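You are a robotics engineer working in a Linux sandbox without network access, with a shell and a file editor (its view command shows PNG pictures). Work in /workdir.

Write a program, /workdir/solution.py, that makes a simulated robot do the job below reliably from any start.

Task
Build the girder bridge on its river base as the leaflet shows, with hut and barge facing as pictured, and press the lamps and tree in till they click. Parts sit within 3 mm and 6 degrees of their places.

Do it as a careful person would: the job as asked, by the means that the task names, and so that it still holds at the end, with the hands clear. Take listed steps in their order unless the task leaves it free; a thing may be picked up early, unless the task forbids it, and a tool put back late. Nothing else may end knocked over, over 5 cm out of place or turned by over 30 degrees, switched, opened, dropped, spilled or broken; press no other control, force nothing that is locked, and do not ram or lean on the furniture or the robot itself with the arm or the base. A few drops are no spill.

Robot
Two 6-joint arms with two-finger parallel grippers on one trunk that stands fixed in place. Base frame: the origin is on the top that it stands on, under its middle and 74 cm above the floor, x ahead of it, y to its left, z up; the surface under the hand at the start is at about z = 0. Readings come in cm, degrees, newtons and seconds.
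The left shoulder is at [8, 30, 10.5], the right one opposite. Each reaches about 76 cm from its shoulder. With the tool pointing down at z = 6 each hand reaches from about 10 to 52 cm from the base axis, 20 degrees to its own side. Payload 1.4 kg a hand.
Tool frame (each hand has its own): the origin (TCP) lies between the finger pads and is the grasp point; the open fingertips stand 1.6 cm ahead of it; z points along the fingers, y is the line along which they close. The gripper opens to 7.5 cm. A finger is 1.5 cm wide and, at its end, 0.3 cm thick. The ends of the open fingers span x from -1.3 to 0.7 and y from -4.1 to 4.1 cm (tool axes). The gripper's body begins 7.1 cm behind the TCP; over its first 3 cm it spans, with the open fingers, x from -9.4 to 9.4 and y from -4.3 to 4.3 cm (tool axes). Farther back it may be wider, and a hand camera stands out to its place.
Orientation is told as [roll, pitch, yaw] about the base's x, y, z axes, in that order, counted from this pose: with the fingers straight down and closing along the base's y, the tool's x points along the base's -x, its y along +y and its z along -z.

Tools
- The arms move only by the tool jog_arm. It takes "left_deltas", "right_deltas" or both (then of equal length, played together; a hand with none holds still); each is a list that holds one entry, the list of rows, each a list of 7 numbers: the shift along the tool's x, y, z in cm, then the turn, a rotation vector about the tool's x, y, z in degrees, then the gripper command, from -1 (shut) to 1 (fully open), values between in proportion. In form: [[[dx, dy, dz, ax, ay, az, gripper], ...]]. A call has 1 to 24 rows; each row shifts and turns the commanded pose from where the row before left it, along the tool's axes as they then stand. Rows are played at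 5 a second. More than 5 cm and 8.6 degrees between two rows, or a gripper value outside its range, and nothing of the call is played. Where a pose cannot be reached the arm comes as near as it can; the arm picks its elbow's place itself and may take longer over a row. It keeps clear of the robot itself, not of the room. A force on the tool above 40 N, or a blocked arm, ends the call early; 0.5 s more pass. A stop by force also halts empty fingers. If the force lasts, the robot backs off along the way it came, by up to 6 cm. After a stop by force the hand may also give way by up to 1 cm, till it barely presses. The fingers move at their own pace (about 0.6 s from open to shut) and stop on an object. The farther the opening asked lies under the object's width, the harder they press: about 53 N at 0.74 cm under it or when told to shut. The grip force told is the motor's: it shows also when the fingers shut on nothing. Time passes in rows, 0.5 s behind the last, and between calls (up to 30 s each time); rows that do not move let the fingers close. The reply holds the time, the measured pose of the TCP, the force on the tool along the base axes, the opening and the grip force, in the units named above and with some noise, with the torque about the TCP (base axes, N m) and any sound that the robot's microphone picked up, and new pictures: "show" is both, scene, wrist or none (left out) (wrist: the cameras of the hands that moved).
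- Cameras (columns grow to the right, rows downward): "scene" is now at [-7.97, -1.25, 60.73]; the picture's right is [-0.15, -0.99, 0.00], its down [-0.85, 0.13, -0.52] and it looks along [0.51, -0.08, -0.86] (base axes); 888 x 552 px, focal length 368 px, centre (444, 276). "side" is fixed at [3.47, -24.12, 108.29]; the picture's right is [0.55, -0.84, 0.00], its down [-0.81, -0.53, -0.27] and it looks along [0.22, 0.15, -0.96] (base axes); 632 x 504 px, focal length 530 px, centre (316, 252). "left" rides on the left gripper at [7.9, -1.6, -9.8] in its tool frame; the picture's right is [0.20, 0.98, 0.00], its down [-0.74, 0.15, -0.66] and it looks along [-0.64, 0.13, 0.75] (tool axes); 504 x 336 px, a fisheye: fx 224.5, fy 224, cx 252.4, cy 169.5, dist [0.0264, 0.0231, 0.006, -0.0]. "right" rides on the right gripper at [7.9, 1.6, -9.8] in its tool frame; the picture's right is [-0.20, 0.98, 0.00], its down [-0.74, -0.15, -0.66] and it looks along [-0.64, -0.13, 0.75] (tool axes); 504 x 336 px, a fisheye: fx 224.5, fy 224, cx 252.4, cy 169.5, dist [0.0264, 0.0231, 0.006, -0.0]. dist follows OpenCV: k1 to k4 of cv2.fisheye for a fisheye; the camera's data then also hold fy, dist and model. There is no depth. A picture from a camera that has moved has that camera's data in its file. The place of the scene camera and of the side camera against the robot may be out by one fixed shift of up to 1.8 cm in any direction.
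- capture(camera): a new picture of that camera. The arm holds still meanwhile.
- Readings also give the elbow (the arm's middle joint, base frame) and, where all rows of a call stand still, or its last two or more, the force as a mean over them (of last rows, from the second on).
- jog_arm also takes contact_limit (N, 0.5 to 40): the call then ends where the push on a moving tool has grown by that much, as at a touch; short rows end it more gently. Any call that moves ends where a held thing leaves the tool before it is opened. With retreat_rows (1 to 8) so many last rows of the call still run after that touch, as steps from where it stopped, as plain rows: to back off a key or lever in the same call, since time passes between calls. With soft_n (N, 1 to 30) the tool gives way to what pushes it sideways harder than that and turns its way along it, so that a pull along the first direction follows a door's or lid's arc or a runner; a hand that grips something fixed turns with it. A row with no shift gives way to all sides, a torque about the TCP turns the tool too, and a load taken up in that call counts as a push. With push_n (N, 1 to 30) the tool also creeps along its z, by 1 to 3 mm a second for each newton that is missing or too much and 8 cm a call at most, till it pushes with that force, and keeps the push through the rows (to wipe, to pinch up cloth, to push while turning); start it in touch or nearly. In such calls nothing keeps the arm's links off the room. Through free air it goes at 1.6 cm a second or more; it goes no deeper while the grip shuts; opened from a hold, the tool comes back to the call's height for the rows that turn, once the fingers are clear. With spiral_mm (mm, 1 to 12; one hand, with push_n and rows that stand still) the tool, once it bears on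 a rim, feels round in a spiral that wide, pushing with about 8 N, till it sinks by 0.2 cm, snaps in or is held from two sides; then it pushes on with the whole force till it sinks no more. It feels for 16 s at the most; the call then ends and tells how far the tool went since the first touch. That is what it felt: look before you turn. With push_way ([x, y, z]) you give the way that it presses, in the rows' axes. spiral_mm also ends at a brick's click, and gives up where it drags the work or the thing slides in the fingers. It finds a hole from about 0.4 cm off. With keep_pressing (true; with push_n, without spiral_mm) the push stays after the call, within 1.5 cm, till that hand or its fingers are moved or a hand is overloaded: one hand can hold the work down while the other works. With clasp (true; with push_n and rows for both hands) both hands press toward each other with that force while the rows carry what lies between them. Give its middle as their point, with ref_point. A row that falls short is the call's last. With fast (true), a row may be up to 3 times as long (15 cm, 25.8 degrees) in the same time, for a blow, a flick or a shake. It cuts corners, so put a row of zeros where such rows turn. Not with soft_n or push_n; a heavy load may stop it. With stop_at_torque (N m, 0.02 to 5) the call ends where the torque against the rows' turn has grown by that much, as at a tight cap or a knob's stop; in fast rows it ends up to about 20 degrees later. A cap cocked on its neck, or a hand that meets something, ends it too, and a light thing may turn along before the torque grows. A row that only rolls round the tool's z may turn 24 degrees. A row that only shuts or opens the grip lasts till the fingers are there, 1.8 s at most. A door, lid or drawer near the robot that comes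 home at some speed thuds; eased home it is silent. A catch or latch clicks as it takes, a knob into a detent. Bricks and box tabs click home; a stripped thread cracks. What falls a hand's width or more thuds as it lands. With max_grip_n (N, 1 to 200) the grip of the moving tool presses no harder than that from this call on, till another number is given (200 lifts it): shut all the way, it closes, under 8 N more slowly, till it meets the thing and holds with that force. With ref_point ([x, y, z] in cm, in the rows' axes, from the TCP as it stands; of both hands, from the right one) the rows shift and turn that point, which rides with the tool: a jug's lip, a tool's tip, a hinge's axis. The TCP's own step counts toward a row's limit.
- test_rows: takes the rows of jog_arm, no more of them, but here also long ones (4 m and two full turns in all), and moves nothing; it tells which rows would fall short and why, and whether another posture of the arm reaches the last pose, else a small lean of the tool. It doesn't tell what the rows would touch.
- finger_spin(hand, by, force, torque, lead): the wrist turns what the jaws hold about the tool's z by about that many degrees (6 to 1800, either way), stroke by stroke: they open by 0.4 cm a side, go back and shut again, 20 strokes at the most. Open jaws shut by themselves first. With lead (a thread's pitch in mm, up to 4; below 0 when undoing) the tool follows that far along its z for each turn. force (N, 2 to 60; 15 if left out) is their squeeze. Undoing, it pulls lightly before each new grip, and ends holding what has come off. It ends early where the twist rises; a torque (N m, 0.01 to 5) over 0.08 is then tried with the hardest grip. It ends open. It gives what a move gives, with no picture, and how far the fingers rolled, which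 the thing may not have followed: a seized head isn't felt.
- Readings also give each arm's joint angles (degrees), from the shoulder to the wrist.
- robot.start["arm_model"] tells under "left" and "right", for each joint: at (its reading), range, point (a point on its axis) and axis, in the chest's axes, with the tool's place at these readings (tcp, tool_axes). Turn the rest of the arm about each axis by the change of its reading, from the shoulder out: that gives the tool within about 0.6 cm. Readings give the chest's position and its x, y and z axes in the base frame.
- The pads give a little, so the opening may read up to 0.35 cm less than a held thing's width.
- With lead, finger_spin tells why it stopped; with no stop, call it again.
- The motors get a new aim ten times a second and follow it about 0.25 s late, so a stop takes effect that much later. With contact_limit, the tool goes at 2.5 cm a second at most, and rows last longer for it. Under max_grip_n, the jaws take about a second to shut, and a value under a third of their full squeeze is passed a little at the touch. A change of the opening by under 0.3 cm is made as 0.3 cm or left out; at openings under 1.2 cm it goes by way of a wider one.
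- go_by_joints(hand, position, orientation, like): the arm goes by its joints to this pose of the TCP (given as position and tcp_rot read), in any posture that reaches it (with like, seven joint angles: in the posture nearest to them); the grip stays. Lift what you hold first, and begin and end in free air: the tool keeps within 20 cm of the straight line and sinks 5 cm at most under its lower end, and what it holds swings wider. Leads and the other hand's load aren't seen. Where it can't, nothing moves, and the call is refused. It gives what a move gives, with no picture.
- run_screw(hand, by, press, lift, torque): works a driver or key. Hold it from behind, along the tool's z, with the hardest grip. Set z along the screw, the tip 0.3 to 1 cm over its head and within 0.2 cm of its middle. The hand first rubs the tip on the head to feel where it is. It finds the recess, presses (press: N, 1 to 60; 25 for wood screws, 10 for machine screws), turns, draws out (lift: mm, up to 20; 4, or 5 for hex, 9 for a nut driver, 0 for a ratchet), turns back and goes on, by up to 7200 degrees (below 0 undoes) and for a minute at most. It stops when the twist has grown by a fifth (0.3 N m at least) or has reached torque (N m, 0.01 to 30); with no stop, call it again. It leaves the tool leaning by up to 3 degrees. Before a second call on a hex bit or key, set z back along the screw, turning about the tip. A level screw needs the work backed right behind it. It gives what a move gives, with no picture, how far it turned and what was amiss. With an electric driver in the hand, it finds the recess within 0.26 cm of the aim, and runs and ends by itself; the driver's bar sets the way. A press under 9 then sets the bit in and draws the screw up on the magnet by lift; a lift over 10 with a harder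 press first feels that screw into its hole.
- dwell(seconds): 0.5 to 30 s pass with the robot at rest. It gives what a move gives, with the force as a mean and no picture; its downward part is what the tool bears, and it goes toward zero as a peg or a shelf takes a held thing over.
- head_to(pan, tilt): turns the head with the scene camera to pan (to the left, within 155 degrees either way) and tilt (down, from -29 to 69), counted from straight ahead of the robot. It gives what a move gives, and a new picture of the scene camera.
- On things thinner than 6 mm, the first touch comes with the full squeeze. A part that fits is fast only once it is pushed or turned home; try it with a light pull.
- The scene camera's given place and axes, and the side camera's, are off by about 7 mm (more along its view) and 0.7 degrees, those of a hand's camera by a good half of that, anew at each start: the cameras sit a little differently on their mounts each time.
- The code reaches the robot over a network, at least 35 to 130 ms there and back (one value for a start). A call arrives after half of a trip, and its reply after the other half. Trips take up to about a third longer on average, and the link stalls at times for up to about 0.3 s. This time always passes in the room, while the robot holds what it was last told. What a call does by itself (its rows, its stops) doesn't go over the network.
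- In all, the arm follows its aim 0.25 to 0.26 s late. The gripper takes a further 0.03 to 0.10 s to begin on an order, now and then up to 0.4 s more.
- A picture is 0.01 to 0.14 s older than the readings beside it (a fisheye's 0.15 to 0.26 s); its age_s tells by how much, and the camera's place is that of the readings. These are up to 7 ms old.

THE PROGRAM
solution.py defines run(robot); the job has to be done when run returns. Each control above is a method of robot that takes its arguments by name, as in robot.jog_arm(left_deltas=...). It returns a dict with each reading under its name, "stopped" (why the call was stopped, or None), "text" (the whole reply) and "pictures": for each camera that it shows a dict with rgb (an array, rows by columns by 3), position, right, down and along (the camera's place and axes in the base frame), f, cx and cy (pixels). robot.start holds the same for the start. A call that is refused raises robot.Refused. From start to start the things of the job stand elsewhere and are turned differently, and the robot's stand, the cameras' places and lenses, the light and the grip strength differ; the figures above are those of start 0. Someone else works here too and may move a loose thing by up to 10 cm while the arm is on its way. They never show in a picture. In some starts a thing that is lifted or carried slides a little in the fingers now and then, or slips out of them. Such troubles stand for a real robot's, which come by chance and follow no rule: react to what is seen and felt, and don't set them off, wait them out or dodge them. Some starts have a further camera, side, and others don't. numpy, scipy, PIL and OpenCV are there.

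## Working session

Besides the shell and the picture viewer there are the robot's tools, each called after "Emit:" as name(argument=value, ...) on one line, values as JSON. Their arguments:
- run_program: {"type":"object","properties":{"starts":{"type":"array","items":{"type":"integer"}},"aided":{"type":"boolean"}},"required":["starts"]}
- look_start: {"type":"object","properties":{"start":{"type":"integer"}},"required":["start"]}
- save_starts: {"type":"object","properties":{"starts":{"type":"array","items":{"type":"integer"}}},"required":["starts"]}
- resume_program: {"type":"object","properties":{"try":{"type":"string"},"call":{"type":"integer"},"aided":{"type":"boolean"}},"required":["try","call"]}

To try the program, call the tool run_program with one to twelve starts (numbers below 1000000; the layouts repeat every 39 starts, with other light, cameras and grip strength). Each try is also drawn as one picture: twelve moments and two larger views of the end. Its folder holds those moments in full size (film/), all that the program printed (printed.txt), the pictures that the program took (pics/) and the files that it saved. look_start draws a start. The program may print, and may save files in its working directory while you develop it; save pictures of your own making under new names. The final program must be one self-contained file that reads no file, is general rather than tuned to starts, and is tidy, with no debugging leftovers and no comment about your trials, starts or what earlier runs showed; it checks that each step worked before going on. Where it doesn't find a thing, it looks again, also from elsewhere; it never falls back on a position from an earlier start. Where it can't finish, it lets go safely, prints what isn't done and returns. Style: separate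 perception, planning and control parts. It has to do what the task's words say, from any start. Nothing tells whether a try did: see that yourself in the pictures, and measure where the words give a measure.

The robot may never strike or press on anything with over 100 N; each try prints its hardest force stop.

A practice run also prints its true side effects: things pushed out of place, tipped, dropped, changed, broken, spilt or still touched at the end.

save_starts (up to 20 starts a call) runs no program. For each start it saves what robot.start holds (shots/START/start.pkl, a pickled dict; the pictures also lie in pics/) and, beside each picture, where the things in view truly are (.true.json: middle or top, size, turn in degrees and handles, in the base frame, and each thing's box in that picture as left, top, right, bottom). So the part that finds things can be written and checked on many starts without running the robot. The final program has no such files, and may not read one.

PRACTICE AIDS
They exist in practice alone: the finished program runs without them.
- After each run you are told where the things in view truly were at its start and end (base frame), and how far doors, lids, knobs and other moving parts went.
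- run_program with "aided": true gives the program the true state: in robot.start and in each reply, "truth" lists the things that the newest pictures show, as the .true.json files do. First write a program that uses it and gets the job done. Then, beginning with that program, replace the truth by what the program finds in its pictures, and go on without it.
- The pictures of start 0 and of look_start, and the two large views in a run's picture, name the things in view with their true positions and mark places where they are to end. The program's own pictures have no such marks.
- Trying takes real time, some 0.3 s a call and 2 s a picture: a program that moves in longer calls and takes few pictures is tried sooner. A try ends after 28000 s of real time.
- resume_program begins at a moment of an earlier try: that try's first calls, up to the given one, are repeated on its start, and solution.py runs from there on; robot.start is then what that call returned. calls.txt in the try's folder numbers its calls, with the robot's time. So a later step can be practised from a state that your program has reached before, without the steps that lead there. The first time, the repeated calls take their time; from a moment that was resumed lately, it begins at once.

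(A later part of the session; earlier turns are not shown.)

```bash
cd /workdir; cat src/j_hand.py src/k_build.py
```

```text
class Insertion:
    """Lines a load up over its socket and lowers it home. If it lands on the rim, it is lifted to try a bit aside.

    The hand that holds a girder sees it edge on, so the other hand comes to witness how it goes into its deck.
    A girder is tried rather inside of its slot than outside, where it could miss the deck.
    """

    AROUND = np.array([(0, 0), (0, 0), (0.16, 0.16), (-0.16, -0.16), (0.16, -0.16), (-0.16, 0.16)])
    ALONG = np.array([(0.03, 0), (0.08, 0), (-0.03, 0), (0.03, 0.11), (0.03, -0.11), (0.15, 0), (0.03, 0.26),
                      (0.03, -0.26)])

    def __init__(self, surveyor, arm, wanted, seat):
        self.surveyor, self.rig, self.arm, self.backdrop = surveyor, surveyor.rig, arm, None
        self.witness = next(other for other in surveyor.world.arms if other is not arm)
        self.part, self.kind, self.wanted, self.seat, self.target = arm.load, arm.load.kind, wanted, seat, wanted

    def perform(self):
        """Gives the arm whose camera has the best view of the result."""
        girder, inward = self.kind in GIRDERS, np.sign(BRIDGE_X - self.wanted[0, 3])
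        lower = self.slip_in if girder else self.press_in if self.kind.round else self.push_in
        if girder and self.seat:
            self.backdrop = self.surveyor.look_on(self.witness, self.part, self.seat)
        self.rig.clicked = False
        for aside in self.ALONG * (inward, 1) if girder else self.AROUND:
            self.line_up(aside, self.kind.lift - 0.8, 0.085 if girder else 0.11)
            if lower(aside):
                self.rig.ease(self.arm)
                return self.witness if self.backdrop else self.arm
            self.rig.lift(self.arm, shift(z=self.kind.lift - 0.4) @ self.arm.tool)
        raise Setback(f"the {self.kind.name} does not go in")

    def tool_at(self, aside, height):
        return shift(*aside, height) @ self.target @ inverse(self.arm.hold)

    def measure(self, aside=(0, 0), bent=True):
        """Finds load and socket in the same pictures, and gives their misfit."""
        world, view = self.rig.world, self.rig.look(self.arm, bent)
        if not refit_held(world, self.arm, view) and not bent:
            raise Setback(f"the {self.kind.name} is not clearly seen in the hand")
        offset = seat_offset(world, self.seat, self.wanted, view)
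        if self.backdrop:
            view = self.rig.look(self.witness)
            other_offset = seat_offset(world, self.seat, self.wanted, view)
            view.backdrop = self.backdrop
            refit_witnessed(world, self.arm, view, other_offset @ inverse(offset))
        target = offset @ self.wanted
        self.target = self.kind.nearest_twin(target, self.part.pose) if self.kind.round else target
        return misfit(self.kind, self.part.pose, shift(*aside) @ self.target)

    def line_up(self, aside, height, tolerance):
        """Each correction comes down from above, so that the joints' friction acts as it will in lowering."""
        for _ in range(6):
            self.rig.slide(self.arm, self.tool_at(aside, height + 0.7), self.tool_at(aside, height), pace=0.35)
            if np.linalg.norm(self.rig.force(self.arm)) > 12:
                raise Setback("the hand has met something")
            beside, lowest, _ = self.measure(aside, bent=False)
            if beside < tolerance and lowest > self.kind.depth:
                break

    def slip_in(self, aside):
        """Lowers a girder with hardly any push, as that might tip the deck. Tells whether it has gone in."""
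        tool = self.tool_at(aside, 0.3)
        for low_enough in (0.66, 0.3):
            self.rig.slide(self.arm, tool, pace=0.2)
            beside, *heights = self.measure(aside)
            if beside > 0.4 or np.mean(heights) > low_enough or max(heights) > low_enough + 0.2:
                return False
            tool = shift(z=-max(np.mean(heights), 0.05)) @ self.arm.tool
        return True

    def push_in(self, aside):
        """Lowers a loosely fitting part until it is home or the push grows. Tells whether it has gone in."""
        for share, depth, low_enough in ((1, 0.1, 0.12), (0, 0.12, 0.28), (0, 0.25, 0.28)):
            self.rig.slide(self.arm, self.tool_at(share * aside, -depth), pace=0.25)
            push = self.rig.force(self.arm)[2]
            beside, lowest, highest = self.measure()
            if lowest > 0.5 or push > 14:
                break
            if beside < 0.25 and highest < (0.45 if push > 7 else low_enough):
                return True
        return False

    def press_in(self, aside):
        """Sets a pin into its hole, and presses it if it is held low and from above. Tells whether it is in."""
        def is_in():
            beside, lowest, _ = self.measure()
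            return beside < 0.5 and lowest + 0.015 * self.rig.force(self.arm)[2] < 0.8 * PIN

        self.rig.slide(self.arm, self.tool_at(aside, -0.15), pace=0.25)
        if not (self.rig.clicked or is_in()):
            return False
        if self.arm.tool[2, 2] < -0.8 and self.arm.tool[2, 3] - self.target[2, 3] < 4.8:
            self.rig.press(self.arm)
        else:
            self.rig.slide(self.arm, self.tool_at((0, 0), -0.15), pace=0.25)
        return self.rig.clicked or is_in()


class Handler:
    """Takes parts up and puts them down, and checks each move in the picture of the hand's camera."""

    def __init__(self, surveyor):
        self.surveyor, self.rig, self.world = surveyor, surveyor.rig, surveyor.world

    def take(self, part, stance, giving=None, lifting=True):
        """Grips a part and lifts it, or, with the stance of a giving arm, takes it over in the air."""
        rig, arm = self.rig, stance.arm
        if not giving:
            rig.make_way(arm)
        rig.travel(arm, arm.joints_for(shift(*stance.away) @ stance.tool), stance.gap)
        above = arm.tool
        try:
            self.close_on(part, stance)
            if lifting and not giving:
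                rig.lift(arm, headroom(self.world, arm, shift(z=part.kind.lift) @ arm.tool))
        except Setback:
            arm.load = None
            if not giving:
                part.pose = stance.rest
                part.question()
            rig.grip(arm, stance.gap)
            rig.slide(arm, above)
            raise
        if giving:
            self.let_go(giving)
            rig.park(giving.arm)
        refit_held(self.world, arm, rig.look(arm))

    def close_on(self, part, stance):
        rig, arm = self.rig, stance.arm

        def measured_tool(slide, spin):
            if not refit_resting(self.world, part, rig.look(arm), slide, spin) and not stance.in_air:
                raise Setback(f"the {part.kind.name} is not where it was")
            return part.kind.nearest_twin(part.pose, stance.rest) @ stance.reach

        tool = measured_tool(0.45, 5)
        rig.reach(arm, shift(*0.8 * stance.away) @ tool, tool, tolerance=0.3)
        tool = measured_tool(0.2, 2)
        rig.reach(arm, tool, tolerance=0.17)
        rig.grip(arm, 0)
        if not -0.58 < arm.gap - stance.width < 0.3:
            raise Setback(f"the fingers have not closed well on the {part.kind.name}")
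        miss = untwist(inverse(tool) @ arm.tool) * ALONG_PADS
        arm.load, part.clarity = part, 0.62
        arm.hold = arm.firm_hold = inverse(stance.grasp @ twist(miss))

    def carry(self, stance, rise):
        """Brings the load to where it is to be left, or so far above. Gives the pose in which it is to be left."""
        rig, arm = self.rig, stance.arm
        wanted = stance.tool @ inverse(stance.grasp)

        def require_planned_grasp():
            slid = stance.grasp @ arm.hold
            tip = apply(stance.grasp, FINGERTIP)
            if (distance(apply(slid, tip), tip) > 0.55 or angle_between(slid, np.eye(4)) > 8 * DEG
                    or not hand_fits(self.world, arm, wanted @ inverse(arm.hold))):
                raise Setback(f"the {arm.load.kind.name} has slid in the fingers")

        require_planned_grasp()
        rig.make_way(arm)
        tool = shift(z=rise) @ wanted @ inverse(arm.hold)
        rig.travel(arm, arm.joints_for(headroom(self.world, arm, tool) if rise else tool))
        if not refit_held(self.world, arm, rig.look(arm)) and not stance.in_air:
            raise Setback(f"the {arm.load.kind.name} is not clearly seen in the hand")
        require_planned_grasp()
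        return wanted

    def put(self, stance, seat=None):
        """Leaves the load on the ground, in a slot or in its seat, and gives a view of it."""
        rig, arm = self.rig, stance.arm
        part, onlooker = arm.load, arm
        wanted = self.carry(stance, part.kind.lift)
        above = arm.tool
        try:
            if seat or part.kind in GIRDERS:
                onlooker = Insertion(self.surveyor, arm, wanted, seat).perform()
            else:
                tool = wanted @ inverse(arm.hold)
                rig.slide(arm, shift(z=0.8) @ tool, still=0)
                rig.slide(arm, shift(z=-0.15) @ tool, pace=0.25)
        except Setback:
            if arm.gap > 0.12:
                rig.lift(arm, above)
            raise
        self.leave(stance)
        view = rig.look(onlooker)
        rig.make_way(arm)
        return view

    def press_home(self, part, stance):
        """Presses anew a part that stands in its hole. It is not drawn out, as the river base might come along."""
        self.take(part, stance, lifting=False)
        self.rig.press(stance.arm)
        self.leave(stance)

    def leave(self, stance):
        stance.arm.load.pose, stance.arm.load.clarity = stance.rest, 0.0
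        self.let_go(stance)

    def let_go(self, stance):
        stance.arm.load = None
        self.rig.grip(stance.arm, stance.gap)
        self.rig.slide(stance.arm, shift(*stance.away) @ stance.arm.tool, pace=0.7)

    def release(self, arm):
        """Lowers the load by feel on to free ground, however it lies in the fingers, and lets it go."""
        rig, part, tools = self.rig, arm.load, plan_release(self.world, arm)
        if tools is None:
            raise Setback(f"there is no room to put the {part.kind.name} down")
        rig.make_way(arm)
        rig.travel(arm, arm.joints_for(tools[0]))
        rig.slide(arm, tools[1], pace=0.3, contact_limit=9)
        arm.load, part.pose = None, part.kind.settled(part.pose)
        part.question()
        rig.grip(arm, WIDEST)
        rig.slide(arm, tools[0])
class Builder:
    """Fills the seats in the leaflet's order, and goes on from whatever a setback has left."""

    TRIES_PER_SEAT, TIME_LIMIT = 12, 3600

    def __init__(self, robot):
        self.rig = Rig(robot)
        self.world, self.surveyor = self.rig.world, Surveyor(self.rig)
        self.handler = Handler(self.surveyor)
        self.shunned, self.tries, self.unseen = [], dict.fromkeys(SEATS, 0), 0

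    def build(self):
        self.surveyor.get_bearings()
        self.fill_seats()
        if not self.held_part():
            self.surveyor.review([seat for seat in SEATS if seat.kind in (*GIRDERS, BARGE, HUT)])
            self.fill_seats()

    def fill_seats(self):
        while (seat := self.next_seat()) and self.rig.reply["time_s"] < self.TIME_LIMIT:
            self.tries[seat] += 1
            try:
                self.fill(seat)
            except Setback as setback:
                print(f"{seat.name}: {setback}")

    def next_seat(self):
        return next((seat for seat in SEATS if not self.world.seated(seat) and self.tries[seat] < self.TRIES_PER_SEAT
                     and all(self.world.seated(host) for host in seat.hosts)), None)

    def held_part(self):
        """The part that a hand still holds, if any. One that has left the fingers is put in doubt."""
        for arm in self.world.arms:
            if arm.load:
                part, arm.load = arm.load, None
                self.rig.play(arm, still=2)
                if arm.gap > 0.12:
                    arm.load = part
                    self.unseen = 0 if refit_held(self.world, arm, self.rig.look(arm)) else self.unseen + 1
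                    return part
                part.pose = part.kind.settled(part.pose)
                part.question()
        self.unseen = 0
        return None

    def fill(self, seat):
        """Brings a part to the seat, or does what has to be done first."""
        world, held = self.world, self.held_part()
        if held:
            return self.go_on_with(held, seat)
        if self.tries[seat] > 1 and not self.surveyor.review(seat.hosts):
            raise Setback("what is to carry the part has come loose")
        self.surveyor.update()
        parts = world.loose(seat.kind)
        for part in in_the_way(world, seat):
            if part not in parts:
                return self.execute(plan_setting_aside(world, part, self.shunned, [seat.pose[:3, 3]]))
            if part.kind.round and lies_at(part.kind, part.pose, seat.pose, 0.9, 14):
                return self.press_home(part, seat)
            if lies_at(part.kind, part.pose, seat.pose, 0.6) and self.surveyor.inspect(part, seat):
                return part.settle_in(seat)
            parts = [part]
        transfer = plan_transfer(world, seat, parts, self.shunned)
        if transfer:
            return self.execute(transfer, seat)
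        self.tries[seat] += 1 if parts else 3
        if not parts:
            raise Setback("the part is not to be found")
        return self.make_room(seat, parts)

    def make_room(self, seat, parts):
        """Picks up a part that lies awkwardly in whatever way it can, or else moves what crowds the parts or the seat."""
        for part in parts:
            if part.pose[2, 2] < 0.97 and (stance := self.fresh_grip(part)):
                return self.handler.take(part, stance)
        clearing = plan_clearing(self.world, [seat.pose[:3, 3], *(part.centre for part in parts)], parts, self.shunned)
        for part in parts:
            part.question()
        return self.execute(clearing)

    def go_on_with(self, held, seat):
        """Brings a part that is in a hand to the seat if it can, or else puts it down."""
        if self.unseen < 2:
            transfer = held.kind is seat.kind and plan_transfer(self.world, seat, [held], self.shunned)
            if transfer:
                return self.execute(transfer, seat)
            transfer = plan_setting_aside(self.world, held, self.shunned)
            if transfer:
                return self.execute(transfer)
        return self.handler.release(self.world.holder(held))

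    def execute(self, transfer, seat=None):
        if not transfer:
            raise Setback("there is no way to bring the part there")
        part, giving = transfer.part, None
        for number, stance in enumerate(transfer.chain):
            try:
                if number % 2 == 0:
                    if stance:
                        self.handler.take(part, stance, giving)
                    giving = None
                elif stance.in_air:
                    self.handler.carry(stance, 0)
                    giving = stance
                else:
                    final = seat if stance is transfer.chain[-1] else None
                    self.confirm(part, final, self.handler.put(stance, final))
            except Setback:
                self.shunned.append((stance.arm, stance.tool))
                raise

    def fresh_grip(self, part):
        """A stance for gripping a part where it is, if possible unlike the earlier ones; None if there is none."""
        stance = plan_grip(self.world, part, self.shunned)
        self.shunned += [(stance.arm, stance.tool)] if stance else []
        return stance

    def press_home(self, part, seat):
        part.pose = seat.pose
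        stance = self.fresh_grip(part)
        if not stance:
            return self.make_room(seat, [part])
        self.handler.press_home(part, stance)
        return self.confirm(part, seat, self.rig.look(stance.arm))

    def confirm(self, part, seat, view):
        """Checks that a part that has been let go rests where it should. Lamps and tree must also have clicked."""
        if seat and (self.rig.clicked if part.kind.round else self.surveyor.inspect(part, seat, view)):
            part.settle_in(seat)
        elif (seat and not slots_for(part.kind)) or not refit_resting(self.world, part, view):
            part.question()
            raise Setback(f"the {part.kind.name} does not rest where it was put")

    def withdraw(self):
        """Puts down what is still in a hand, and parks both arms."""
        for _ in range(3):
            try:
                held = self.held_part()
                if held:
                    self.handler.release(self.world.holder(held))
                return self.rig.make_way(None)
            except Setback as setback:
                print(f"withdrawing: {setback}")


def run(robot):
    builder = Builder(robot)
    try:
        builder.build()
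    except Setback as setback:
        print(f"Stopped: {setback}")
    builder.withdraw()
    undone = [seat.name for seat in SEATS if not builder.world.seated(seat)]
    print("Not done: " + ", ".join(undone) if undone else "The bridge is built.")
```

```bash
cd /workdir; cat src/d_view.py src/e_track.py
```

```text
# ======================================================================================================
# Perception
# ======================================================================================================

class View:
    """One picture with its lens, the pose from which it was taken and the covariance of that pose (doubt).

    kit is how the kit lies against the plan in this view. backdrop may be an earlier view from the same pose, so
    that edges which were there already count for less.
    """

    OPPONENT = np.array([[0.58, 0.58, 0.58], [1.2, -1.2, 0.0], [0.7, 0.7, -1.4]], np.float32)

    def __init__(self, picture):
        self.rgb = np.asarray(picture["rgb"], np.uint8)
        self.size = np.array(self.rgb.shape[1::-1])
        self.focal = np.array([picture["f"], picture.get("fy", picture["f"])], float)
        self.middle = np.array([picture["cx"], picture["cy"]], float) - 0.5
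        self.fisheye = picture.get("model") == "fisheye"
        self.angles = np.linspace(0, 1.5, 1500)
        if self.fisheye:
            self.radii = self.angles * np.polyval([*picture["dist"][3::-1], 1], self.angles ** 2)
        else:
            self.radii = np.tan(self.angles)
        left, _, right = np.linalg.svd(np.array([picture["right"], picture["down"], picture["along"]], float).T)
        self.pose, self.doubt = frame(left @ right, picture["position"]), doubt_of(1.2, 0.8)
        self.kit, self.backdrop = np.eye(4), None

    @property
    def eye(self):
        return self.pose[:3, 3]

    def project(self, points):
        local = (points - self.eye) @ self.pose[:3, :3]
        off_axis = np.hypot(local[..., 0], local[..., 1]) + 1e-9
        radius = np.interp(np.arctan2(off_axis, local[..., 2]), self.angles, self.radii)
        return local[..., :2] * (radius / off_axis)[..., None] * self.focal + self.middle

    def rays(self, pixels):
        flat = (pixels - self.middle) / self.focal
        radius = np.hypot(flat[..., 0], flat[..., 1]) + 1e-9
        angle = np.interp(radius, self.radii, self.angles)
        local = np.concatenate([flat * (np.sin(angle) / radius)[..., None], np.cos(angle)[..., None]], axis=-1)
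        return local @ self.pose[:3, :3].T

    def covers(self, pixels, margin=3.0):
        inside = np.all((pixels > margin) & (pixels < self.size - 1 - margin), axis=-1)
        if self.fisheye:
            inside &= np.linalg.norm(pixels - self.middle, axis=-1) < self.size[0] / 2 - margin
        return inside

    def sample(self, pixels, blur=0.0):
        image = self.rgb.astype(np.float32)
        if blur > 0:
            image = cv2.GaussianBlur(image, (0, 0), blur)
        return cv2.remap(image, pixels.astype(np.float32), None, cv2.INTER_CUBIC, borderMode=cv2.BORDER_REPLICATE)


def shade(paint, upward):
    """The colour that a paint is expected to have on a face of that slope."""
    light = np.clip(upward, 0, 1)[..., None] ** 0.8
    return COLOURS[paint, 0] * light + COLOURS[paint, 1] * (1 - light)


class Edges:
    """The visible edges of one body in one view, and how well the picture matches each at offsets across it."""

    TAPS, REACH = 10, 16
    SMOOTH = cv2.getGaussianKernel(7, 1.35).T.astype(np.float32)

    def __init__(self, view, shape, pose, others, coarseness=1.0, most=420):
        self.step = 0.5 * coarseness
        bodies = shape.bodies(pose) + others
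        self.members = len(bodies) - len(others)
        local, along = self._spread(view, shape, pose, bodies, coarseness, most)
        self.count = len(local)
        if not self.count:
            return
        pixels = view.project(apply(pose, local))
        tangent = unit(view.project(apply(pose, local + 0.01 * along)) - pixels)
        normal = np.stack([-tangent[:, 1], tangent[:, 0]], axis=1)
        expected, usable = self._expect(view, bodies, pixels, normal)
        self.count = int(usable.sum())
        if not self.count:
            return
        self.source, self.share = self.source[usable], self.share[usable]
        local, self.pixels, self.normal = local[usable], pixels[usable], normal[usable]
        compare = functools.partial(self._compare, expected[usable], tangent[usable], coarseness)
        there_before = compare(view.backdrop) if view.backdrop else 0
        self.match = compare(view)
        self.match -= 0.65 * np.minimum(there_before, self.match)
        moved = view.project(apply(pose, local[:, None] + 0.01 * np.eye(3))) - self.pixels[:, None]
        slope = np.einsum("nij,nj->ni", moved, self.normal) / 0.01
        self.jacobian = np.hstack([slope, np.cross(local, slope)])
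        self.weight = 1 / (1 + np.bincount(self.source)[self.source] / 14)

    def _spread(self, view, shape, pose, bodies, coarseness, most):
        """Points evenly spread over the edges that the camera can see."""
        sight = apply(inverse(pose), view.eye) - shape.edges.mean(axis=1)
        facing = np.einsum("nij,nj->ni", shape.edge_normals, sight) >= 0
        sharp = np.einsum("ni,ni->n", shape.edge_normals[:, 0], shape.edge_normals[:, 1]) < 0.8
        along = shape.edges[:, 1] - shape.edges[:, 0]
        length = np.linalg.norm(np.cross(along, sight), axis=1) / np.sum(sight ** 2, axis=1) * view.focal[0]
        length = np.minimum(length, 900) * (facing.any(axis=1) & (sharp | ~facing.all(axis=1)))
        counts = np.floor(length / (3.0 * coarseness) + 0.4).astype(int)
        source = np.repeat(np.arange(len(counts)), counts)
        share = (np.arange(len(source)) - (np.cumsum(counts) - counts)[source] + 0.5) / counts[source]
        local = shape.edges[source, 0] + share[:, None] * along[source]
        points = apply(pose, local)
        keep = np.flatnonzero(view.covers(view.project(points), 3 * coarseness))
        sight = points[keep] - view.eye
        distance = np.linalg.norm(sight, axis=1)
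        keep = keep[cast(bodies, view.eye, sight / distance[:, None])[0] * (distance - 0.03) < 1]
        self.thinning = max(len(keep) / most, 1)
        if len(keep) > most:
            keep = keep[np.linspace(0, len(keep) - 1, most).astype(int)]
        self.source, self.share = source[keep], share[keep]
        return local[keep], unit(along[source[keep]])

    def _expect(self, view, bodies, pixels, normal):
        """The colour steps that the body's own edges should make along a short line across each point."""
        across = (np.arange(self.TAPS) - (self.TAPS - 1) / 2) * self.step
        rays = view.rays(pixels[:, None] + across[:, None] * normal[:, None]).reshape(-1, 3)
        nearness, owner, paint, facing = cast(bodies, view.eye, rays)
        nearness, owner, paint, upward = (a.reshape(-1, self.TAPS) for a in (nearness, owner, paint, facing[:, 2]))
        own = (owner >= 0) & (owner < self.members)
        steps = np.diff(shade(paint, upward) @ View.OPPONENT.T, axis=1)
        distance = 1 / (nearness + 1e-6) - 0.25 * own
        steps *= np.where(distance[:, 1:] < distance[:, :-1], own[:, 1:], own[:, :-1])[..., None]
        usable = np.linalg.norm(steps[:, self.TAPS // 2 - 1], axis=1) > 22
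        padded = np.pad(steps, ((0, 0), (1, 1), (0, 0))).astype(np.float32)
        return cv2.filter2D(padded, -1, self.SMOOTH, borderType=cv2.BORDER_CONSTANT), usable

    def _compare(self, expected, tangent, coarseness, view):
        """The match at each offset. A step between other colours, as shadows make them, counts for less."""
        width = expected.shape[1]
        half = self.REACH + (width + 1) // 2
        across = (np.arange(2 * half) - half + 0.5) * self.step
        lines = self.pixels[:, None] + across[:, None] * self.normal[:, None]
        sideways = np.array([-1.0, 0, 1.0])[:, None, None, None] * coarseness * tangent[:, None]
        colours = view.sample((lines + sideways).reshape(-1, 2 * half, 2), 0.55 * math.sqrt(coarseness ** 2 - 1))
        colours = colours.reshape(3, -1, 2 * half, 3).mean(axis=0)
        self.light = np.clip((colours[:, half - 6:half + 6].max(axis=(1, 2)) - 20) / 60, 0.15, 1)
        steps = np.diff(colours @ View.OPPONENT.T, axis=1)
        taper = np.hanning(width + 4)[2:-2].astype(np.float32)
        windows = np.lib.stride_tricks.sliding_window_view
        product = np.einsum("nocw,nwc->no", windows(steps, width, axis=1), expected * taper[:, None])
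        seen = windows(np.sum(steps ** 2, axis=2), width, axis=1) @ taper
        wanted = (np.sum(expected ** 2, axis=2) @ taper)[:, None]
        as_painted = np.maximum(product / np.sqrt(wanted * (seen + 25 + 0.05 * wanted)), 0) ** 2
        bump = np.pad(self.SMOOTH[0], 2)
        any_step = np.sum((windows(steps, width, axis=1) @ (bump * taper)) ** 2, axis=2) / (bump ** 2 @ taper)
        return as_painted + 0.6 * np.maximum(any_step / (seen + 25) - as_painted, 0)

    def score(self, twists, blur):
        """How well the picture agrees with each of many small moves of the body."""
        table = cv2.GaussianBlur(self.match, (0, 1), blur) * (1 + blur / 2.5) ** 0.8 if blur else self.match
        table = np.pad(table, ((0, 0), (1, 1)), constant_values=0.1)
        offsets = (twists @ self.jacobian.T / self.step + self.REACH + 1.5).astype(int)
        return table.ravel()[np.clip(offsets, 0, table.shape[1] - 1) + np.arange(self.count) * table.shape[1]] @ self.weight

    def peaks(self, move):
        """For each point: the offset in pixels of the nearest matching edge, and how far it is to be trusted."""
        aim = self.jacobian @ move / self.step + self.REACH
        before, here, after = self.match[:, :-2], self.match[:, 1:-1], self.match[:, 2:]
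        bend = np.minimum(before + after - 2 * here, -1e-6)
        place = np.arange(1, 2 * self.REACH) + np.clip((before - after) / (2 * bend), -1, 1)
        trust = ((here >= before) & (here > after)) * here / (1 + ((place - aim[:, None]) / 1.8) ** 2) ** 2
        rows, best = np.arange(self.count), trust.argmax(axis=1)
        return (place[rows, best] - self.REACH) * self.step, trust[rows, best]


class Fit:
    """A body's pose fitted to its edges in some views, starting from a guess and that guess's covariance.

    sights are (view, other bodies) pairs. The result has pose, information (what the pictures alone tell,
    in the body's axes), covariance, support (the number of edge points), quality (0 to 1), and lit_quality,
    in which edges that lie in the dark count for little.
    """

    PIXEL_NOISE = 0.5

    def __init__(self, shape, guess, doubt, sights, levels=(1.0, 1.0), start=None, most=420):
        self.pose = guess if start is None else start
        self.information, self.covariance = np.zeros((6, 6)), doubt
        stiffness = np.linalg.inv(doubt)
        for number, level in enumerate(levels):
            found = [Edges(view, shape, self.pose, others, level, most) for view, others in sights]
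            self.edges = [edges for edges in found if edges.count]
            self.support = sum(edges.count * edges.thinning for edges in self.edges)
            if self.support < 6:
                self.quality = self.lit_quality = 0.0
                continue
            home = untwist(inverse(self.pose) @ guess)
            searching = number == 0 or level != levels[number - 1]
            move = self._search(home, doubt * 0.3 ** number, stiffness) if searching else np.zeros(6)
            self.pose = self.pose @ twist(self._settle(move, home, stiffness))

    def _search(self, home, doubt, stiffness):
        """A narrowing random search for the move that suits the pictures best."""
        mean, spread = np.zeros(6), doubt
        for blur in (3.0, 2.2, 1.5, 1.0, 0.6):
            moves = mean + RANDOM.standard_normal((260, 6)) @ np.linalg.cholesky(spread).T
            moves[0], moves[1] = mean, 0
            scores = sum(edges.score(moves, blur) for edges in self.edges)
            scores -= 0.25 * np.sum((moves - home) @ stiffness * (moves - home), axis=1)
            best = moves[np.argsort(-scores)[:16]]
            mean = best[:5].mean(axis=0)
            spread = (best - mean).T @ (best - mean) / len(best) + 0.02 * spread
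        return best[0]

    def _settle(self, move, home, stiffness):
        """Robust least squares on the nearest matching edges."""
        for _ in range(5):
            information, pull, trusts = np.zeros((6, 6)), np.zeros(6), []
            for edges in self.edges:
                offsets, trust = edges.peaks(move)
                weighted = edges.jacobian.T * (trust * edges.weight / (2 * edges.step * self.PIXEL_NOISE) ** 2)
                information, pull = information + weighted @ edges.jacobian, pull + weighted @ offsets
                trusts.append([trust, edges.weight, edges.light])
            self.covariance = np.linalg.inv(information + stiffness)
            move = self.covariance @ (pull + stiffness @ home)
        trust, weight, light = np.hstack(trusts)
        self.quality, self.lit_quality = np.average(trust, weights=weight), np.average(trust, weights=weight * light)
        self.information = information
        return move
LANDMARKS = Group([(shape, np.eye(4)) for shape in (BASE, RACKS, BOARD)])

SEEN, SEEN_IN_HAND = 0.34, 0.28
ALONG_PADS = np.array([1, 0, 1, 0, 1, 0])  # the ways in which a thing can shift and turn between the fingers


def carried(doubt, pose, into):
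    """A covariance given in the axes of one pose, in the axes of another."""
    carry = adjoint(inverse(into) @ pose)
    return carry @ doubt @ carry.T


def blur_levels(view, doubt, pose, radius):
    """The scales, coarse to fine, at which edges must be sought for a body whose pose has this covariance."""
    reach = math.sqrt(np.trace(doubt[:3, :3]) + radius ** 2 * np.trace(doubt[3:, 3:]) / 3)
    pixels = reach / np.linalg.norm(pose[:3, 3] - view.eye) * view.focal[0]
    return (5, 3, 1.7, 1, 1) if pixels > 11 else (3, 1.7, 1, 1) if pixels > 6 else (1.7, 1, 1)


def fit_landmarks(world, view):
    """Fits base, racks and board; the result is the identity if the view's pose is right. None if they don't show."""
    sights = [(view, world.bodies([shape for shape, _ in LANDMARKS.members]))]
    rough = math.sqrt(np.trace(view.doubt[3:, 3:]) + np.trace(view.doubt[:3, :3]) / 600) * view.focal[0] > 3.5
    fits = [Fit(LANDMARKS, np.eye(4), carried(2 * view.doubt, view.pose, np.eye(4)), sights,
                (5, 3, 1.7, 1, 1) if rough else (2, 1, 1), most=520) for _ in range(3 if rough else 1)]
    best = max(fits, key=lambda fit: fit.quality)
    return best if best.quality > 0.42 and best.support > 120 else None


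def scene_view(world, picture):
    """The view for a picture of the head's camera, or None. The first one that shows the kit places the robot."""
    view, first = View(picture), world.head is None
    told = view.pose
    if first:
        kit = find_kit(view)
        if kit is None:
            return None
        world.place_robot(inverse(kit))
    view.pose, view.doubt = (world.stand @ told, doubt_of(1.4, 0.9)) if first else (world.head @ told, doubt_of(0.3, 0.4))
    fit = fit_landmarks(world, view)
    if fit:
        view.pose, view.doubt = inverse(fit.pose) @ view.pose, doubt_of(0.1, 0.15)
        world.head = view.pose @ inverse(told)
        if first:
            yaw = turn(2, untwist(world.head)[5])
            world.place_robot(shift(*(view.eye - apply(yaw, told[:3, 3]))[:2]) @ yaw)
    return None if world.head is None else view


def wrist_view(world, arm, picture, bent=False):
    """The view for a picture of a hand's camera. Unless a push bends the arm, it improves the model of its errors."""
    view = View(picture)
    if not arm.finger_sightings:
        arm.told_mount = inverse(arm.told_tool(arm.joints)) @ view.pose
    arm.joints = arm.told_joints(view.pose @ inverse(arm.told_mount))
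    view.pose, view.doubt = arm.tool @ arm.mount, arm.camera_doubt()
    if arm.load:
        arm.load.pose = arm.tool @ arm.hold
    elif len(arm.finger_sightings) < 10:
        fingers = Group([(shape, inverse(arm.tool) @ pose) for shape, pose in arm.bodies() if shape in FINGERS])
        doubt = carried(2 * arm.covariance[Arm.MOUNT, Arm.MOUNT] + doubt_of(0.05, 0.1), view.pose, arm.tool)
        fit = Fit(fingers, arm.tool, doubt, [(view, world.bodies(FINGERS))], (4, 2, 1, 1))
        if fit.quality > 0.5:
            seen = inverse(fit.pose) @ view.pose
            arm.learn_mount(seen, adjoint(seen).T @ fit.information @ adjoint(seen))
            view.pose, view.doubt = arm.tool @ arm.mount, arm.camera_doubt()
    view.doubt = view.doubt + bent * doubt_of(0.12, 0.6)
    fit = fit_landmarks(world, view)
    if fit:
        seen = inverse(fit.pose) @ view.pose
        if not bent:
            arm.learn_camera(seen, adjoint(seen).T @ fit.information @ adjoint(seen))
        view.pose, view.doubt = arm.tool @ arm.mount, carried(2 * fit.covariance, np.eye(4), seen)
        view.kit = view.pose @ inverse(seen)
        if arm.load:
            arm.load.pose = arm.tool @ arm.hold
    return view


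def slots_for(kind):
    return RACK_SLOTS if kind in GIRDERS else HOLDER_HOLES + BASE_HOLES if kind.round else []


def expect_resting(world, part, view, slide, spin):
    """The pose in which a view should show a part that is to be gripped, and the covariance of that pose."""
    kind, guess = part.kind, view.kit @ part.pose
    for slot in slots_for(kind):
        if lies_at(kind, part.pose, slot, 0.8, 14) and not world.holder(part):
            return (seat_offset(world, None, slot, view) @ kind.nearest_twin(slot, part.pose),
                    doubt_of((0.08, 0.08, 0.05), (3, 3, 3) if kind.round else (5, 0.4, 0.8)))
    level = any(abs(guess[2, :3] @ (rest @ twin)[2, :3]) > 0.998 for rest in kind.rests for twin in kind.symmetries)
    aloft = world.holder(part) or part.centre[2] > 9
    rise, tip = (slide, spin) if aloft else (0.1, 1.5) if level else (0.2, 3.0)
    return guess, carried(doubt_of((slide, slide, rise), (tip, tip, spin)), shift(*part.centre), guess)


def refit_resting(world, part, view, slide=0.4, spin=5.0):
    """Measures anew a part that rests near its known pose, or is in the other hand. Tells whether it was seen."""
    guess, doubt = expect_resting(world, part, view, slide, spin)
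    fit = fit_part(part.kind, guess, doubt + carried(view.doubt, view.pose, guess), view, world.bodies([part]), 2)
    if fit.lit_quality < SEEN:
        return False
    part.pose, part.slack = fit.pose, min(part.slack, 0.2)
    if holder := world.holder(part):
        holder.hold = inverse(holder.tool) @ fit.pose
    return True


def fit_part(kind, guess, doubt, view, others, tries=1, most=420, start=None):
    if kind.round:
        doubt = doubt * np.outer(*[(1, 1, 1, 1, 1, 0.01)] * 2)
    levels = blur_levels(view, doubt, guess, kind.shape.radius)
    fits = [Fit(kind.shape, guess, doubt, [(view, others)], levels, start, most) for _ in range(tries)]
    return max(fits, key=lambda fit: fit.quality)


def refit_held(world, arm, view):
    """Measures how the part sits in the fingers. Tells whether it was seen.

    It is taken to have slid only if that suits the picture clearly better. The more is asked, the larger the slide
    is and the more it runs along the line of sight. A girder is seen edge on, so that its slides don't show at all.
    """
    part, guess, bodies = arm.load, arm.tool @ arm.firm_hold, world.bodies([arm.load])
    sight = FINGERTIP - arm.mount[:3, 3]
    tip = arm.tool @ shift(*FINGERTIP) @ turn(1, math.atan2(sight[0], sight[2]))  # z along the line of sight

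    def fit(across, along, sink, swing, wobble, tries, start=None):
        doubt = doubt_of((across, 0.05 * min(wobble, 1), along), (wobble, swing, wobble))
        doubt = carried(doubt, tip, guess) + carried(doubt_of((0, 0, sink), 0), np.eye(4), guess)
        return fit_part(part.kind, guess, doubt, view, bodies, tries, start=start)

    if part.kind in GIRDERS:
        part.pose = fit(0.005, 0.005, 0, 0.05, 0.4, 1).pose
        arm.hold = inverse(arm.tool) @ part.pose
        return True
    best = fit(0.1, 0.04, 0, 2, 1, 1, arm.tool @ arm.hold)
    for margin, *freedom in ((0.05, 0.12, 0.05, 0.4, 3, 1, 2), (0.08, 0.4, 0.3, 0, 9, 1, 2),
                             (0.12, 1.0, 1.0, 0, 22, 1, 5), (0.12, 0.4, 0.3, 0, 12, 10, 4)):
        if best.quality < part.clarity - margin:
            slid = fit(*freedom)
            way = unit((inverse(tip) @ slid.pose @ inverse(guess) @ tip)[:3, 3])
            gain = 0.15 if abs(way[2]) > 0.92 else margin
            if slid.quality > best.quality + gain and slid.lit_quality > SEEN + 0.6 * margin:
                best, arm.firm_hold = slid, inverse(arm.tool) @ slid.pose
    if best.lit_quality < SEEN_IN_HAND:
        return False
    part.pose, part.clarity, arm.hold = best.pose, max(best.quality, 0.5), inverse(arm.tool) @ best.pose
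    return True


def refit_witnessed(world, arm, view, offset):
    """Measures how a girder has slid in the fingers, in a view of the other hand in which all lies off by offset."""
    part, bodies = arm.load, world.bodies([arm.load])
    guess, tip = offset @ part.pose, offset @ arm.tool @ shift(*FINGERTIP)

    def fit(slide, swing):
        doubt = carried(doubt_of((slide, 0.04, slide), (0.6, swing, 0.6)), tip, guess)
        return fit_part(part.kind, guess, doubt, view, bodies, 2)

    options = (fit(0.1, 1.5), 0), (fit(0.35, 6), 0.04), (fit(0.9, 15), 0.11)
    best, margin = max(options, key=lambda option: option[0].quality - option[1])
    if best.lit_quality > 0.27 + 1.2 * margin and best.support > 40:
        slid = untwist(inverse(tip) @ best.pose @ inverse(guess) @ tip) * ALONG_PADS
        slid = shift(*FINGERTIP) @ twist(slid) @ shift(*-FINGERTIP)
        arm.hold, part.pose = slid @ arm.hold, arm.tool @ slid @ arm.hold
        if margin:
            arm.firm_hold = slid @ arm.firm_hold


def seat_offset(world, seat, pose, view):
    """How what carries a part in this pose, in a seat, slot or hole, lies against the plan in this view.

    If the parts right under a seat don't show well, all that has been built so far serves instead.
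    """
    hosts = [world.seated(host) for host in seat.hosts] if seat else []
    ground = BASE if pose[1, 3] < BASE.high[1] else RACKS
    built = [BASE, *(part for part in world.parts if part.seat)]
    guess = view.kit @ pose
    doubt = carried(view.doubt, view.pose, guess) + doubt_of((0.08, 0.08, 0.03), (0.2, 0.2, 0.8))
    for things in (hosts, built) if hosts else ([ground],):
        members = [(thing, np.eye(4)) if thing is ground else (thing.kind.shape, thing.pose) for thing in things]
        carriers = Group([(shape, inverse(pose) @ place) for shape, place in members])
        fit = Fit(carriers, guess, doubt, [(view, world.bodies(things))], (1.5, 1, 1))
        if fit.support > 40 and fit.lit_quality > (0.26 if fit.support > 300 else 0.42):
            return fit.pose @ inverse(pose)
    return view.kit


def misfit(kind, pose, target):
    """How far a part's foot is beside its place, and how far its lowest and highest corner are above it."""
    foot = kind.shape.points[kind.shape.points[:, 2] < 0.01]
    offsets = apply(kind.nearest_twin(pose, target), foot) - apply(target, foot)
    return np.abs(offsets[:, :2]).max(), offsets[:, 2].min(), offsets[:, 2].max()


def lies_at(kind, pose, target, tolerance, degrees=6):
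    return (distance(apply(pose, kind.shape.centre), apply(target, kind.shape.centre)) < tolerance
            and angle_between(kind.nearest_twin(pose, target), target) < degrees * DEG)


def is_seated(world, part, seat, view):
    """Whether a view shows a part to sit in its seat, and the right way round."""
    kind, target = part.kind, seat_offset(world, seat, seat.pose, view) @ seat.pose
    fit = fit_part(kind, target, doubt_of(0.2, 2.5), view, world.bodies([part]), 2)
    if fit.lit_quality < SEEN + 0.03 or not lies_at(kind, fit.pose, target, 0.28):
        return False
    if len(kind.symmetries) > 1:
        return True
    patch = Patch.around(world, view, apply(target, kind.shape.centre), [part])
    right, wrong = (Sighting(patch, kind, pose, 0.4).score for pose in (fit.pose, target @ turn(2, math.pi)))
    return wrong < (0.85 if kind is HUT else 1) * right
```

```bash
cd /workdir; sed -n '40,84p;164,190p' src/f_find.py; echo -------; grep -n "girder\|distance = \|stopovers" src/g_plan.py; sed -n '538,548p' src/g_plan.py; grep -n -A14 "def clearance" src/g_plan.py; cat dev/ed.py
```

```text
        self.view, self.points, self.bodies = view, points, bodies
        _, owner, paint, normal = cast(bodies, view.eye, unit(points - view.eye).reshape(-1, 3))
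        ground = np.array([shape in (TABLE, BOARD, BASE, RACKS) for shape, _ in bodies] + [False])[owner]
        paint = np.where(ground & (normal[:, 2] > 0.9), paint, 0).reshape(points.shape[:2]).astype(np.uint8)
        even = cv2.morphologyEx(paint, cv2.MORPH_GRADIENT, np.ones((3, 3))) == 0
        self.weight = (even & (paint > 0) & view.covers(pixels)).astype(np.float32)
        spacing = np.median(np.linalg.norm(np.diff(pixels, axis=1), axis=2))
        excess = tones(view.sample(pixels, 0.35 * spacing))
        for number in np.unique(paint[self.weight > 0]):
            nominal = tones(COLOURS[number, 0])
            excess[paint == number] -= np.median([*excess[(paint == number) & (self.weight > 0)], *[nominal] * 9], axis=0)
        self.excess = detail(excess * self.weight[..., None]) * self.weight[..., None]
        self.ground = COLOURS[np.where(paint > 0, paint, PAINT["table"]), 0]

    @classmethod
    def around(cls, world, view, spot, without=()):
        steps = np.arange(-44, 45) / cls.SCALE
        return cls(world, view, apply(facing(view.eye, spot), grid(steps, steps, 0)), without)

    def likeness(self, shape, pose):
        """How much of what the patch shows a shape in this pose accounts for, and how closely (up to 1)."""
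        image = portrait(shape, pose, self.view.eye, self.points)
        wanted, outline = pattern(image, self.ground), cv2.dilate(image[..., 3], np.ones((7, 7)))
        size = math.sqrt(np.vdot(np.sum(wanted ** 2, axis=2), 0.6 * self.weight + 0.4) + 1)
        amount = np.vdot(wanted, self.excess) / size
        seen = np.vdot(np.sum(self.excess ** 2, axis=2), outline)
        return amount, amount / math.sqrt(max(seen, 0.3 * size ** 2))

    def guesses(self, kind, count):
        """The likeliest poses of a kind of part near the middle of the patch: score, kind, turn, point on the ray."""
        middle = len(self.points) // 2
        sight = self.points[middle, middle] - self.view.eye
        elevation = round(math.asin(-unit(sight)[2]) / DEG / 10) * 10 * DEG
        poses, images = gallery(kind, elevation, 27 if np.linalg.norm(sight) < 50 else 75)
        ground = self.ground[middle - 8:middle + 9, middle - 8:middle + 9].mean(axis=(0, 1))
        wanted = unit([pattern(image.astype(np.float32), ground).ravel() for image in images]).astype(np.float32)
        stride = 2 if kind.shape.radius > 5 else 1
        half = images.shape[1] // 2 + stride * self.PLAY
        crop = self.excess[middle - half:middle + half + 1, middle - half:middle + half + 1]
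        windows = np.lib.stride_tricks.sliding_window_view(crop, (*images.shape[1:3], 3))[::stride, ::stride]
        scores = wanted @ windows.reshape(-1, wanted.shape[1]).T
        rows, columns = middle + stride * (np.array(np.unravel_index(scores.argmax(axis=1), windows.shape[:2])) - self.PLAY)
        return [(scores[n].max(), kind, turn(2, math.atan2(sight[1], sight[0])) @ poses[n], self.points[rows[n], columns[n]])
                for n in distinct(kind, poses, np.argsort(-scores.max(axis=1))[:30])[:count]]


    def __init__(self, patch, kind, guess, freedom=1.0):
        doubt = carried(doubt_of((0.35, 0.35, 0.15), (3.5, 3.5, 6)), shift(*apply(guess, kind.shape.centre)), guess)
        fit = fit_part(kind, guess, doubt * freedom ** 2, patch.view, patch.bodies, most=160)
        amount, likeness = max(patch.likeness(look, fit.pose) for look in kind.looks)
        self.kind, self.pose, self.quality = kind, fit.pose, fit.quality
        on_table = np.all(np.abs(apply(fit.pose, kind.mass_centre) - TABLE.centre)[:2] < (TABLE.high - TABLE.centre)[:2])
        self.trust = fit.quality ** 0.65 * max(likeness, 0) ** 0.35 * min(fit.support / 16, 1) * on_table
        usualness = 1 if guess[2, 2] > 0.8 else 0.92 if guess[2, 2] > -0.8 else 0.8
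        self.score = amount * self.trust * fit.support ** 0.2 * usualness
        if kind is HUT:
            self.score *= door_agreement(patch, fit.pose)

    def agrees_with(self, other):
        return self.kind is other.kind and angle_between(self.kind.nearest_twin(self.pose, other.pose), other.pose) < 30 * DEG


def identify(patch, kinds):
    """Sightings of what may lie on the ground in the middle of a patch."""
    guesses = [guess for kind in kinds for guess in patch.guesses(kind, max(4, 8 // len(kinds)))]
    guesses.sort(key=lambda guess: -guess[0])
    return [Sighting(patch, kind, landed(kind, pose, patch.view.eye, point))
            for score, kind, pose, point in guesses[:8] if score > max((0.75 if len(kinds) > 2 else 0.5) * guesses[0][0], 1.4)]


def discover(world, view, farthest, clutter):
    """Adds to the world, as doubtful parts, whatever in a picture looks like one of the missing ones."""
-------
86:        distance = outside + np.minimum(beyond.max(axis=1).min(axis=1), 0) - self.padding[box] - probe.room[cluster]
273:    A girder may lean a little in its slot. With skew, the fingers may close askew and so pull the part straight.
323:    def __init__(self, world, part, goals, stopovers=(), skew=False, handovers=False, shunned=()):
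333:        self.stops = [Stop(part.kind, part.pose, skew=skew), *goals, *stopovers]
511:def stopovers(world, part, spots=8):
512:    """Stops at which the part can be left for a while: free slots for a girder, else free level ground."""
528:    best, girder = None, seat.kind in GIRDERS
529:    for good_enough, roundabout, handovers in ((6, False, False), (0 if girder else 17, True, False), (0, True, True)):
532:                                stopovers(world, part) if roundabout else (),
533:                                roundabout and not girder, handovers, shunned)
543:    goals = [stop for stop in stopovers(world, part, 12) if all(distance(stop.rests[0, :3, 3], point) > 19 for point in away_from)]
    return best


def plan_setting_aside(world, part, shunned, away_from=()):
    """A transfer of a part to any free place that is well away from some points; None if there is none."""
    goals = [stop for stop in stopovers(world, part, 12) if all(distance(stop.rests[0, :3, 3], point) > 19 for point in away_from)]
    transfer = goals and Transfer(world, part, goals, (), part.kind not in GIRDERS, False, shunned)
    return transfer if transfer and transfer.chain else None


def plan_grip(world, part, shunned):
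72:    def clearance(self, probe, frames, enough):
73-        """For each set of frames the room around the probe, told exactly only up to enough."""
74-        frames = frames.astype(np.float32)
75-        centres = apply(frames[:, probe.frames], probe.centres[:, None])[:, :, 0].astype(np.float32)
76-        reach = (probe.radii + enough).astype(np.float32)
77-        middle, span = (centres.max(axis=0) + centres.min(axis=0)) / 2, np.ptp(centres, axis=0) / 2
78-        apart = np.abs(middle[:, None] - self.centres) - span[:, None] - self.extents
79-        cluster, box = np.nonzero(apart.max(axis=2) < reach[:, None])
80-        apart = np.abs(centres[:, cluster] - self.centres[box]) - self.extents[box]
81-        case, pair = np.nonzero(functools.reduce(np.maximum, np.moveaxis(apart, 2, 0)) < reach[cluster])
82-        cluster, box = cluster[pair], box[pair]
83-        relative = self.inverses[box] @ frames[case, probe.frames[cluster]]
84-        beyond = np.abs(relative[:, :, :3] @ probe.points[cluster] + relative[:, :, 3:]) - self.halves[box, :, None]
85-        outside = np.sqrt(np.sum(np.maximum(beyond, 0) ** 2, axis=1).min(axis=1))
86-        distance = outside + np.minimum(beyond.max(axis=1).min(axis=1), 0) - self.padding[box] - probe.room[cluster]
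def sub(path,a,b,n=1):
    path='/workdir/src/'+[f for f in __import__('os').listdir('/workdir/src') if f.startswith(path)][0] if '/' not in path else path
    s=open(path).read(); assert s.count(a)>=1,(path,a); assert n==0 or s.count(a)==1,('many',path,a); open(path,'w').write(s.replace(a,b))
def between(path,a,b,new):
    path='/workdir/src/'+[f for f in __import__('os').listdir('/workdir/src') if f.startswith(path)][0] if '/' not in path else path
    s=open(path).read(); i=s.index(a); j=s.index(b,i+1) if b else len(s); open(path,'w').write(s[:i]+new+s[j:])
```

```bash
cd /workdir; sed -n '86,92p;316,335p;524,572p' src/g_plan.py
```

```text
        distance = outside + np.minimum(beyond.max(axis=1).min(axis=1), 0) - self.padding[box] - probe.room[cluster]
        room = np.full(len(frames), float(enough))
        np.minimum.at(room, case, distance)
        return room


OWN_LINKS = [Space([(shape, np.eye(4), 0.0)]) for shape in LINKS[:3]]
    The graph has a node for each stop (a pose in which the part rests) and for each hold (an arm with a grasp).
    Stops link the holds that work there, and holds of different arms are linked by hand-overs in the air.
    Links are first priced by the arm's posture alone and examined only when the cheapest route uses them.
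    """

    HANDOVER, PASSING_SPARE, BATCH = 7.0, 2.0, 32

    def __init__(self, world, part, goals, stopovers=(), skew=False, handovers=False, shunned=()):
        self.world, self.part, self.goals = world, part, list(range(1, len(goals) + 1))
        self.spaces = {arm: Space(world.obstacles([arm, part], parked=True)) for arm in world.arms}
        self.itself = Space([(part.kind.shape, np.eye(4), 0.0)])
        self.grasps, self.widths, self.grasp_costs = grasps_of(part.kind)
        holder = world.holder(part)
        if holder:
            self.grasps = np.concatenate([self.grasps, [inverse(holder.hold)]])
            self.widths, self.grasp_costs = np.append(self.widths, holder.gap + 0.2), np.append(self.grasp_costs, 0)
        self.count, self.twins = len(self.grasps), part.kind.symmetries[::6 if part.kind.round else 1]
        self.stops = [Stop(part.kind, part.pose, skew=skew), *goals, *stopovers]
        for stop in self.stops:
            stop.costs = np.hstack([self._estimate(stop, arm, shunned) for arm in world.arms])


def plan_transfer(world, seat, parts, shunned):
    """The best transfer of one of the parts to the seat; harder means are tried only if the simple ones are poor."""
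    best, girder = None, seat.kind in GIRDERS
    for good_enough, roundabout, handovers in ((6, False, False), (0 if girder else 17, True, False), (0, True, True)):
        for part in parts:
            transfer = Transfer(world, part, [Stop(part.kind, seat.pose, spare=0.9)],
                                stopovers(world, part) if roundabout else (),
                                roundabout and not girder, handovers, shunned)
            if transfer.chain and (best is None or transfer.cost < best.cost):
                best = transfer
        if best and best.cost < good_enough:
            break
    return best


def plan_setting_aside(world, part, shunned, away_from=()):
    """A transfer of a part to any free place that is well away from some points; None if there is none."""
    goals = [stop for stop in stopovers(world, part, 12) if all(distance(stop.rests[0, :3, 3], point) > 19 for point in away_from)]
    transfer = goals and Transfer(world, part, goals, (), part.kind not in GIRDERS, False, shunned)
    return transfer if transfer and transfer.chain else None


def plan_grip(world, part, shunned):
    """The best stance for gripping a part where it is, whatever is to follow; None if there is none."""
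    chain = Transfer(world, part, [Stop(part.kind, part.pose, skew=True)], skew=True, shunned=shunned).chain
    return chain and chain[0]


def plan_release(world, arm):
    """Two tool poses, one above the other, between which a load may be lowered however it lies in the fingers."""
    space, top = Space(world.obstacles([arm, arm.load], parked=True)), 2 * arm.load.kind.shape.radius + 2
    for place, yaw in itertools.product(free_places(world, arm.load, 12), RANDOM.uniform(-90, 90, 6)):
        tools = np.array([shift(*place + rise * UP) for rise in (top, 2.2)]) @ turn(2, yaw * DEG) @ turn(1, math.pi)
        joints = arm.joints_for(tools)
        if arm.leeway(joints).min() > 4 * DEG and arm_room(space, arm.frames(joints, WIDEST)).min() > 0.5:
            return tools
    return None


def plan_clearing(world, places, keep, shunned):
    """A transfer that takes the loose part nearest to some crowded places well away from them."""
    for part in sorted(world.loose(), key=lambda other: distance(places, other.centre).min()):
        if part not in keep and distance(places, part.centre).min() < 17 and part.kind not in GIRDERS:
            transfer = plan_setting_aside(world, part, shunned, places)
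            if transfer:
                return transfer
    return None
```

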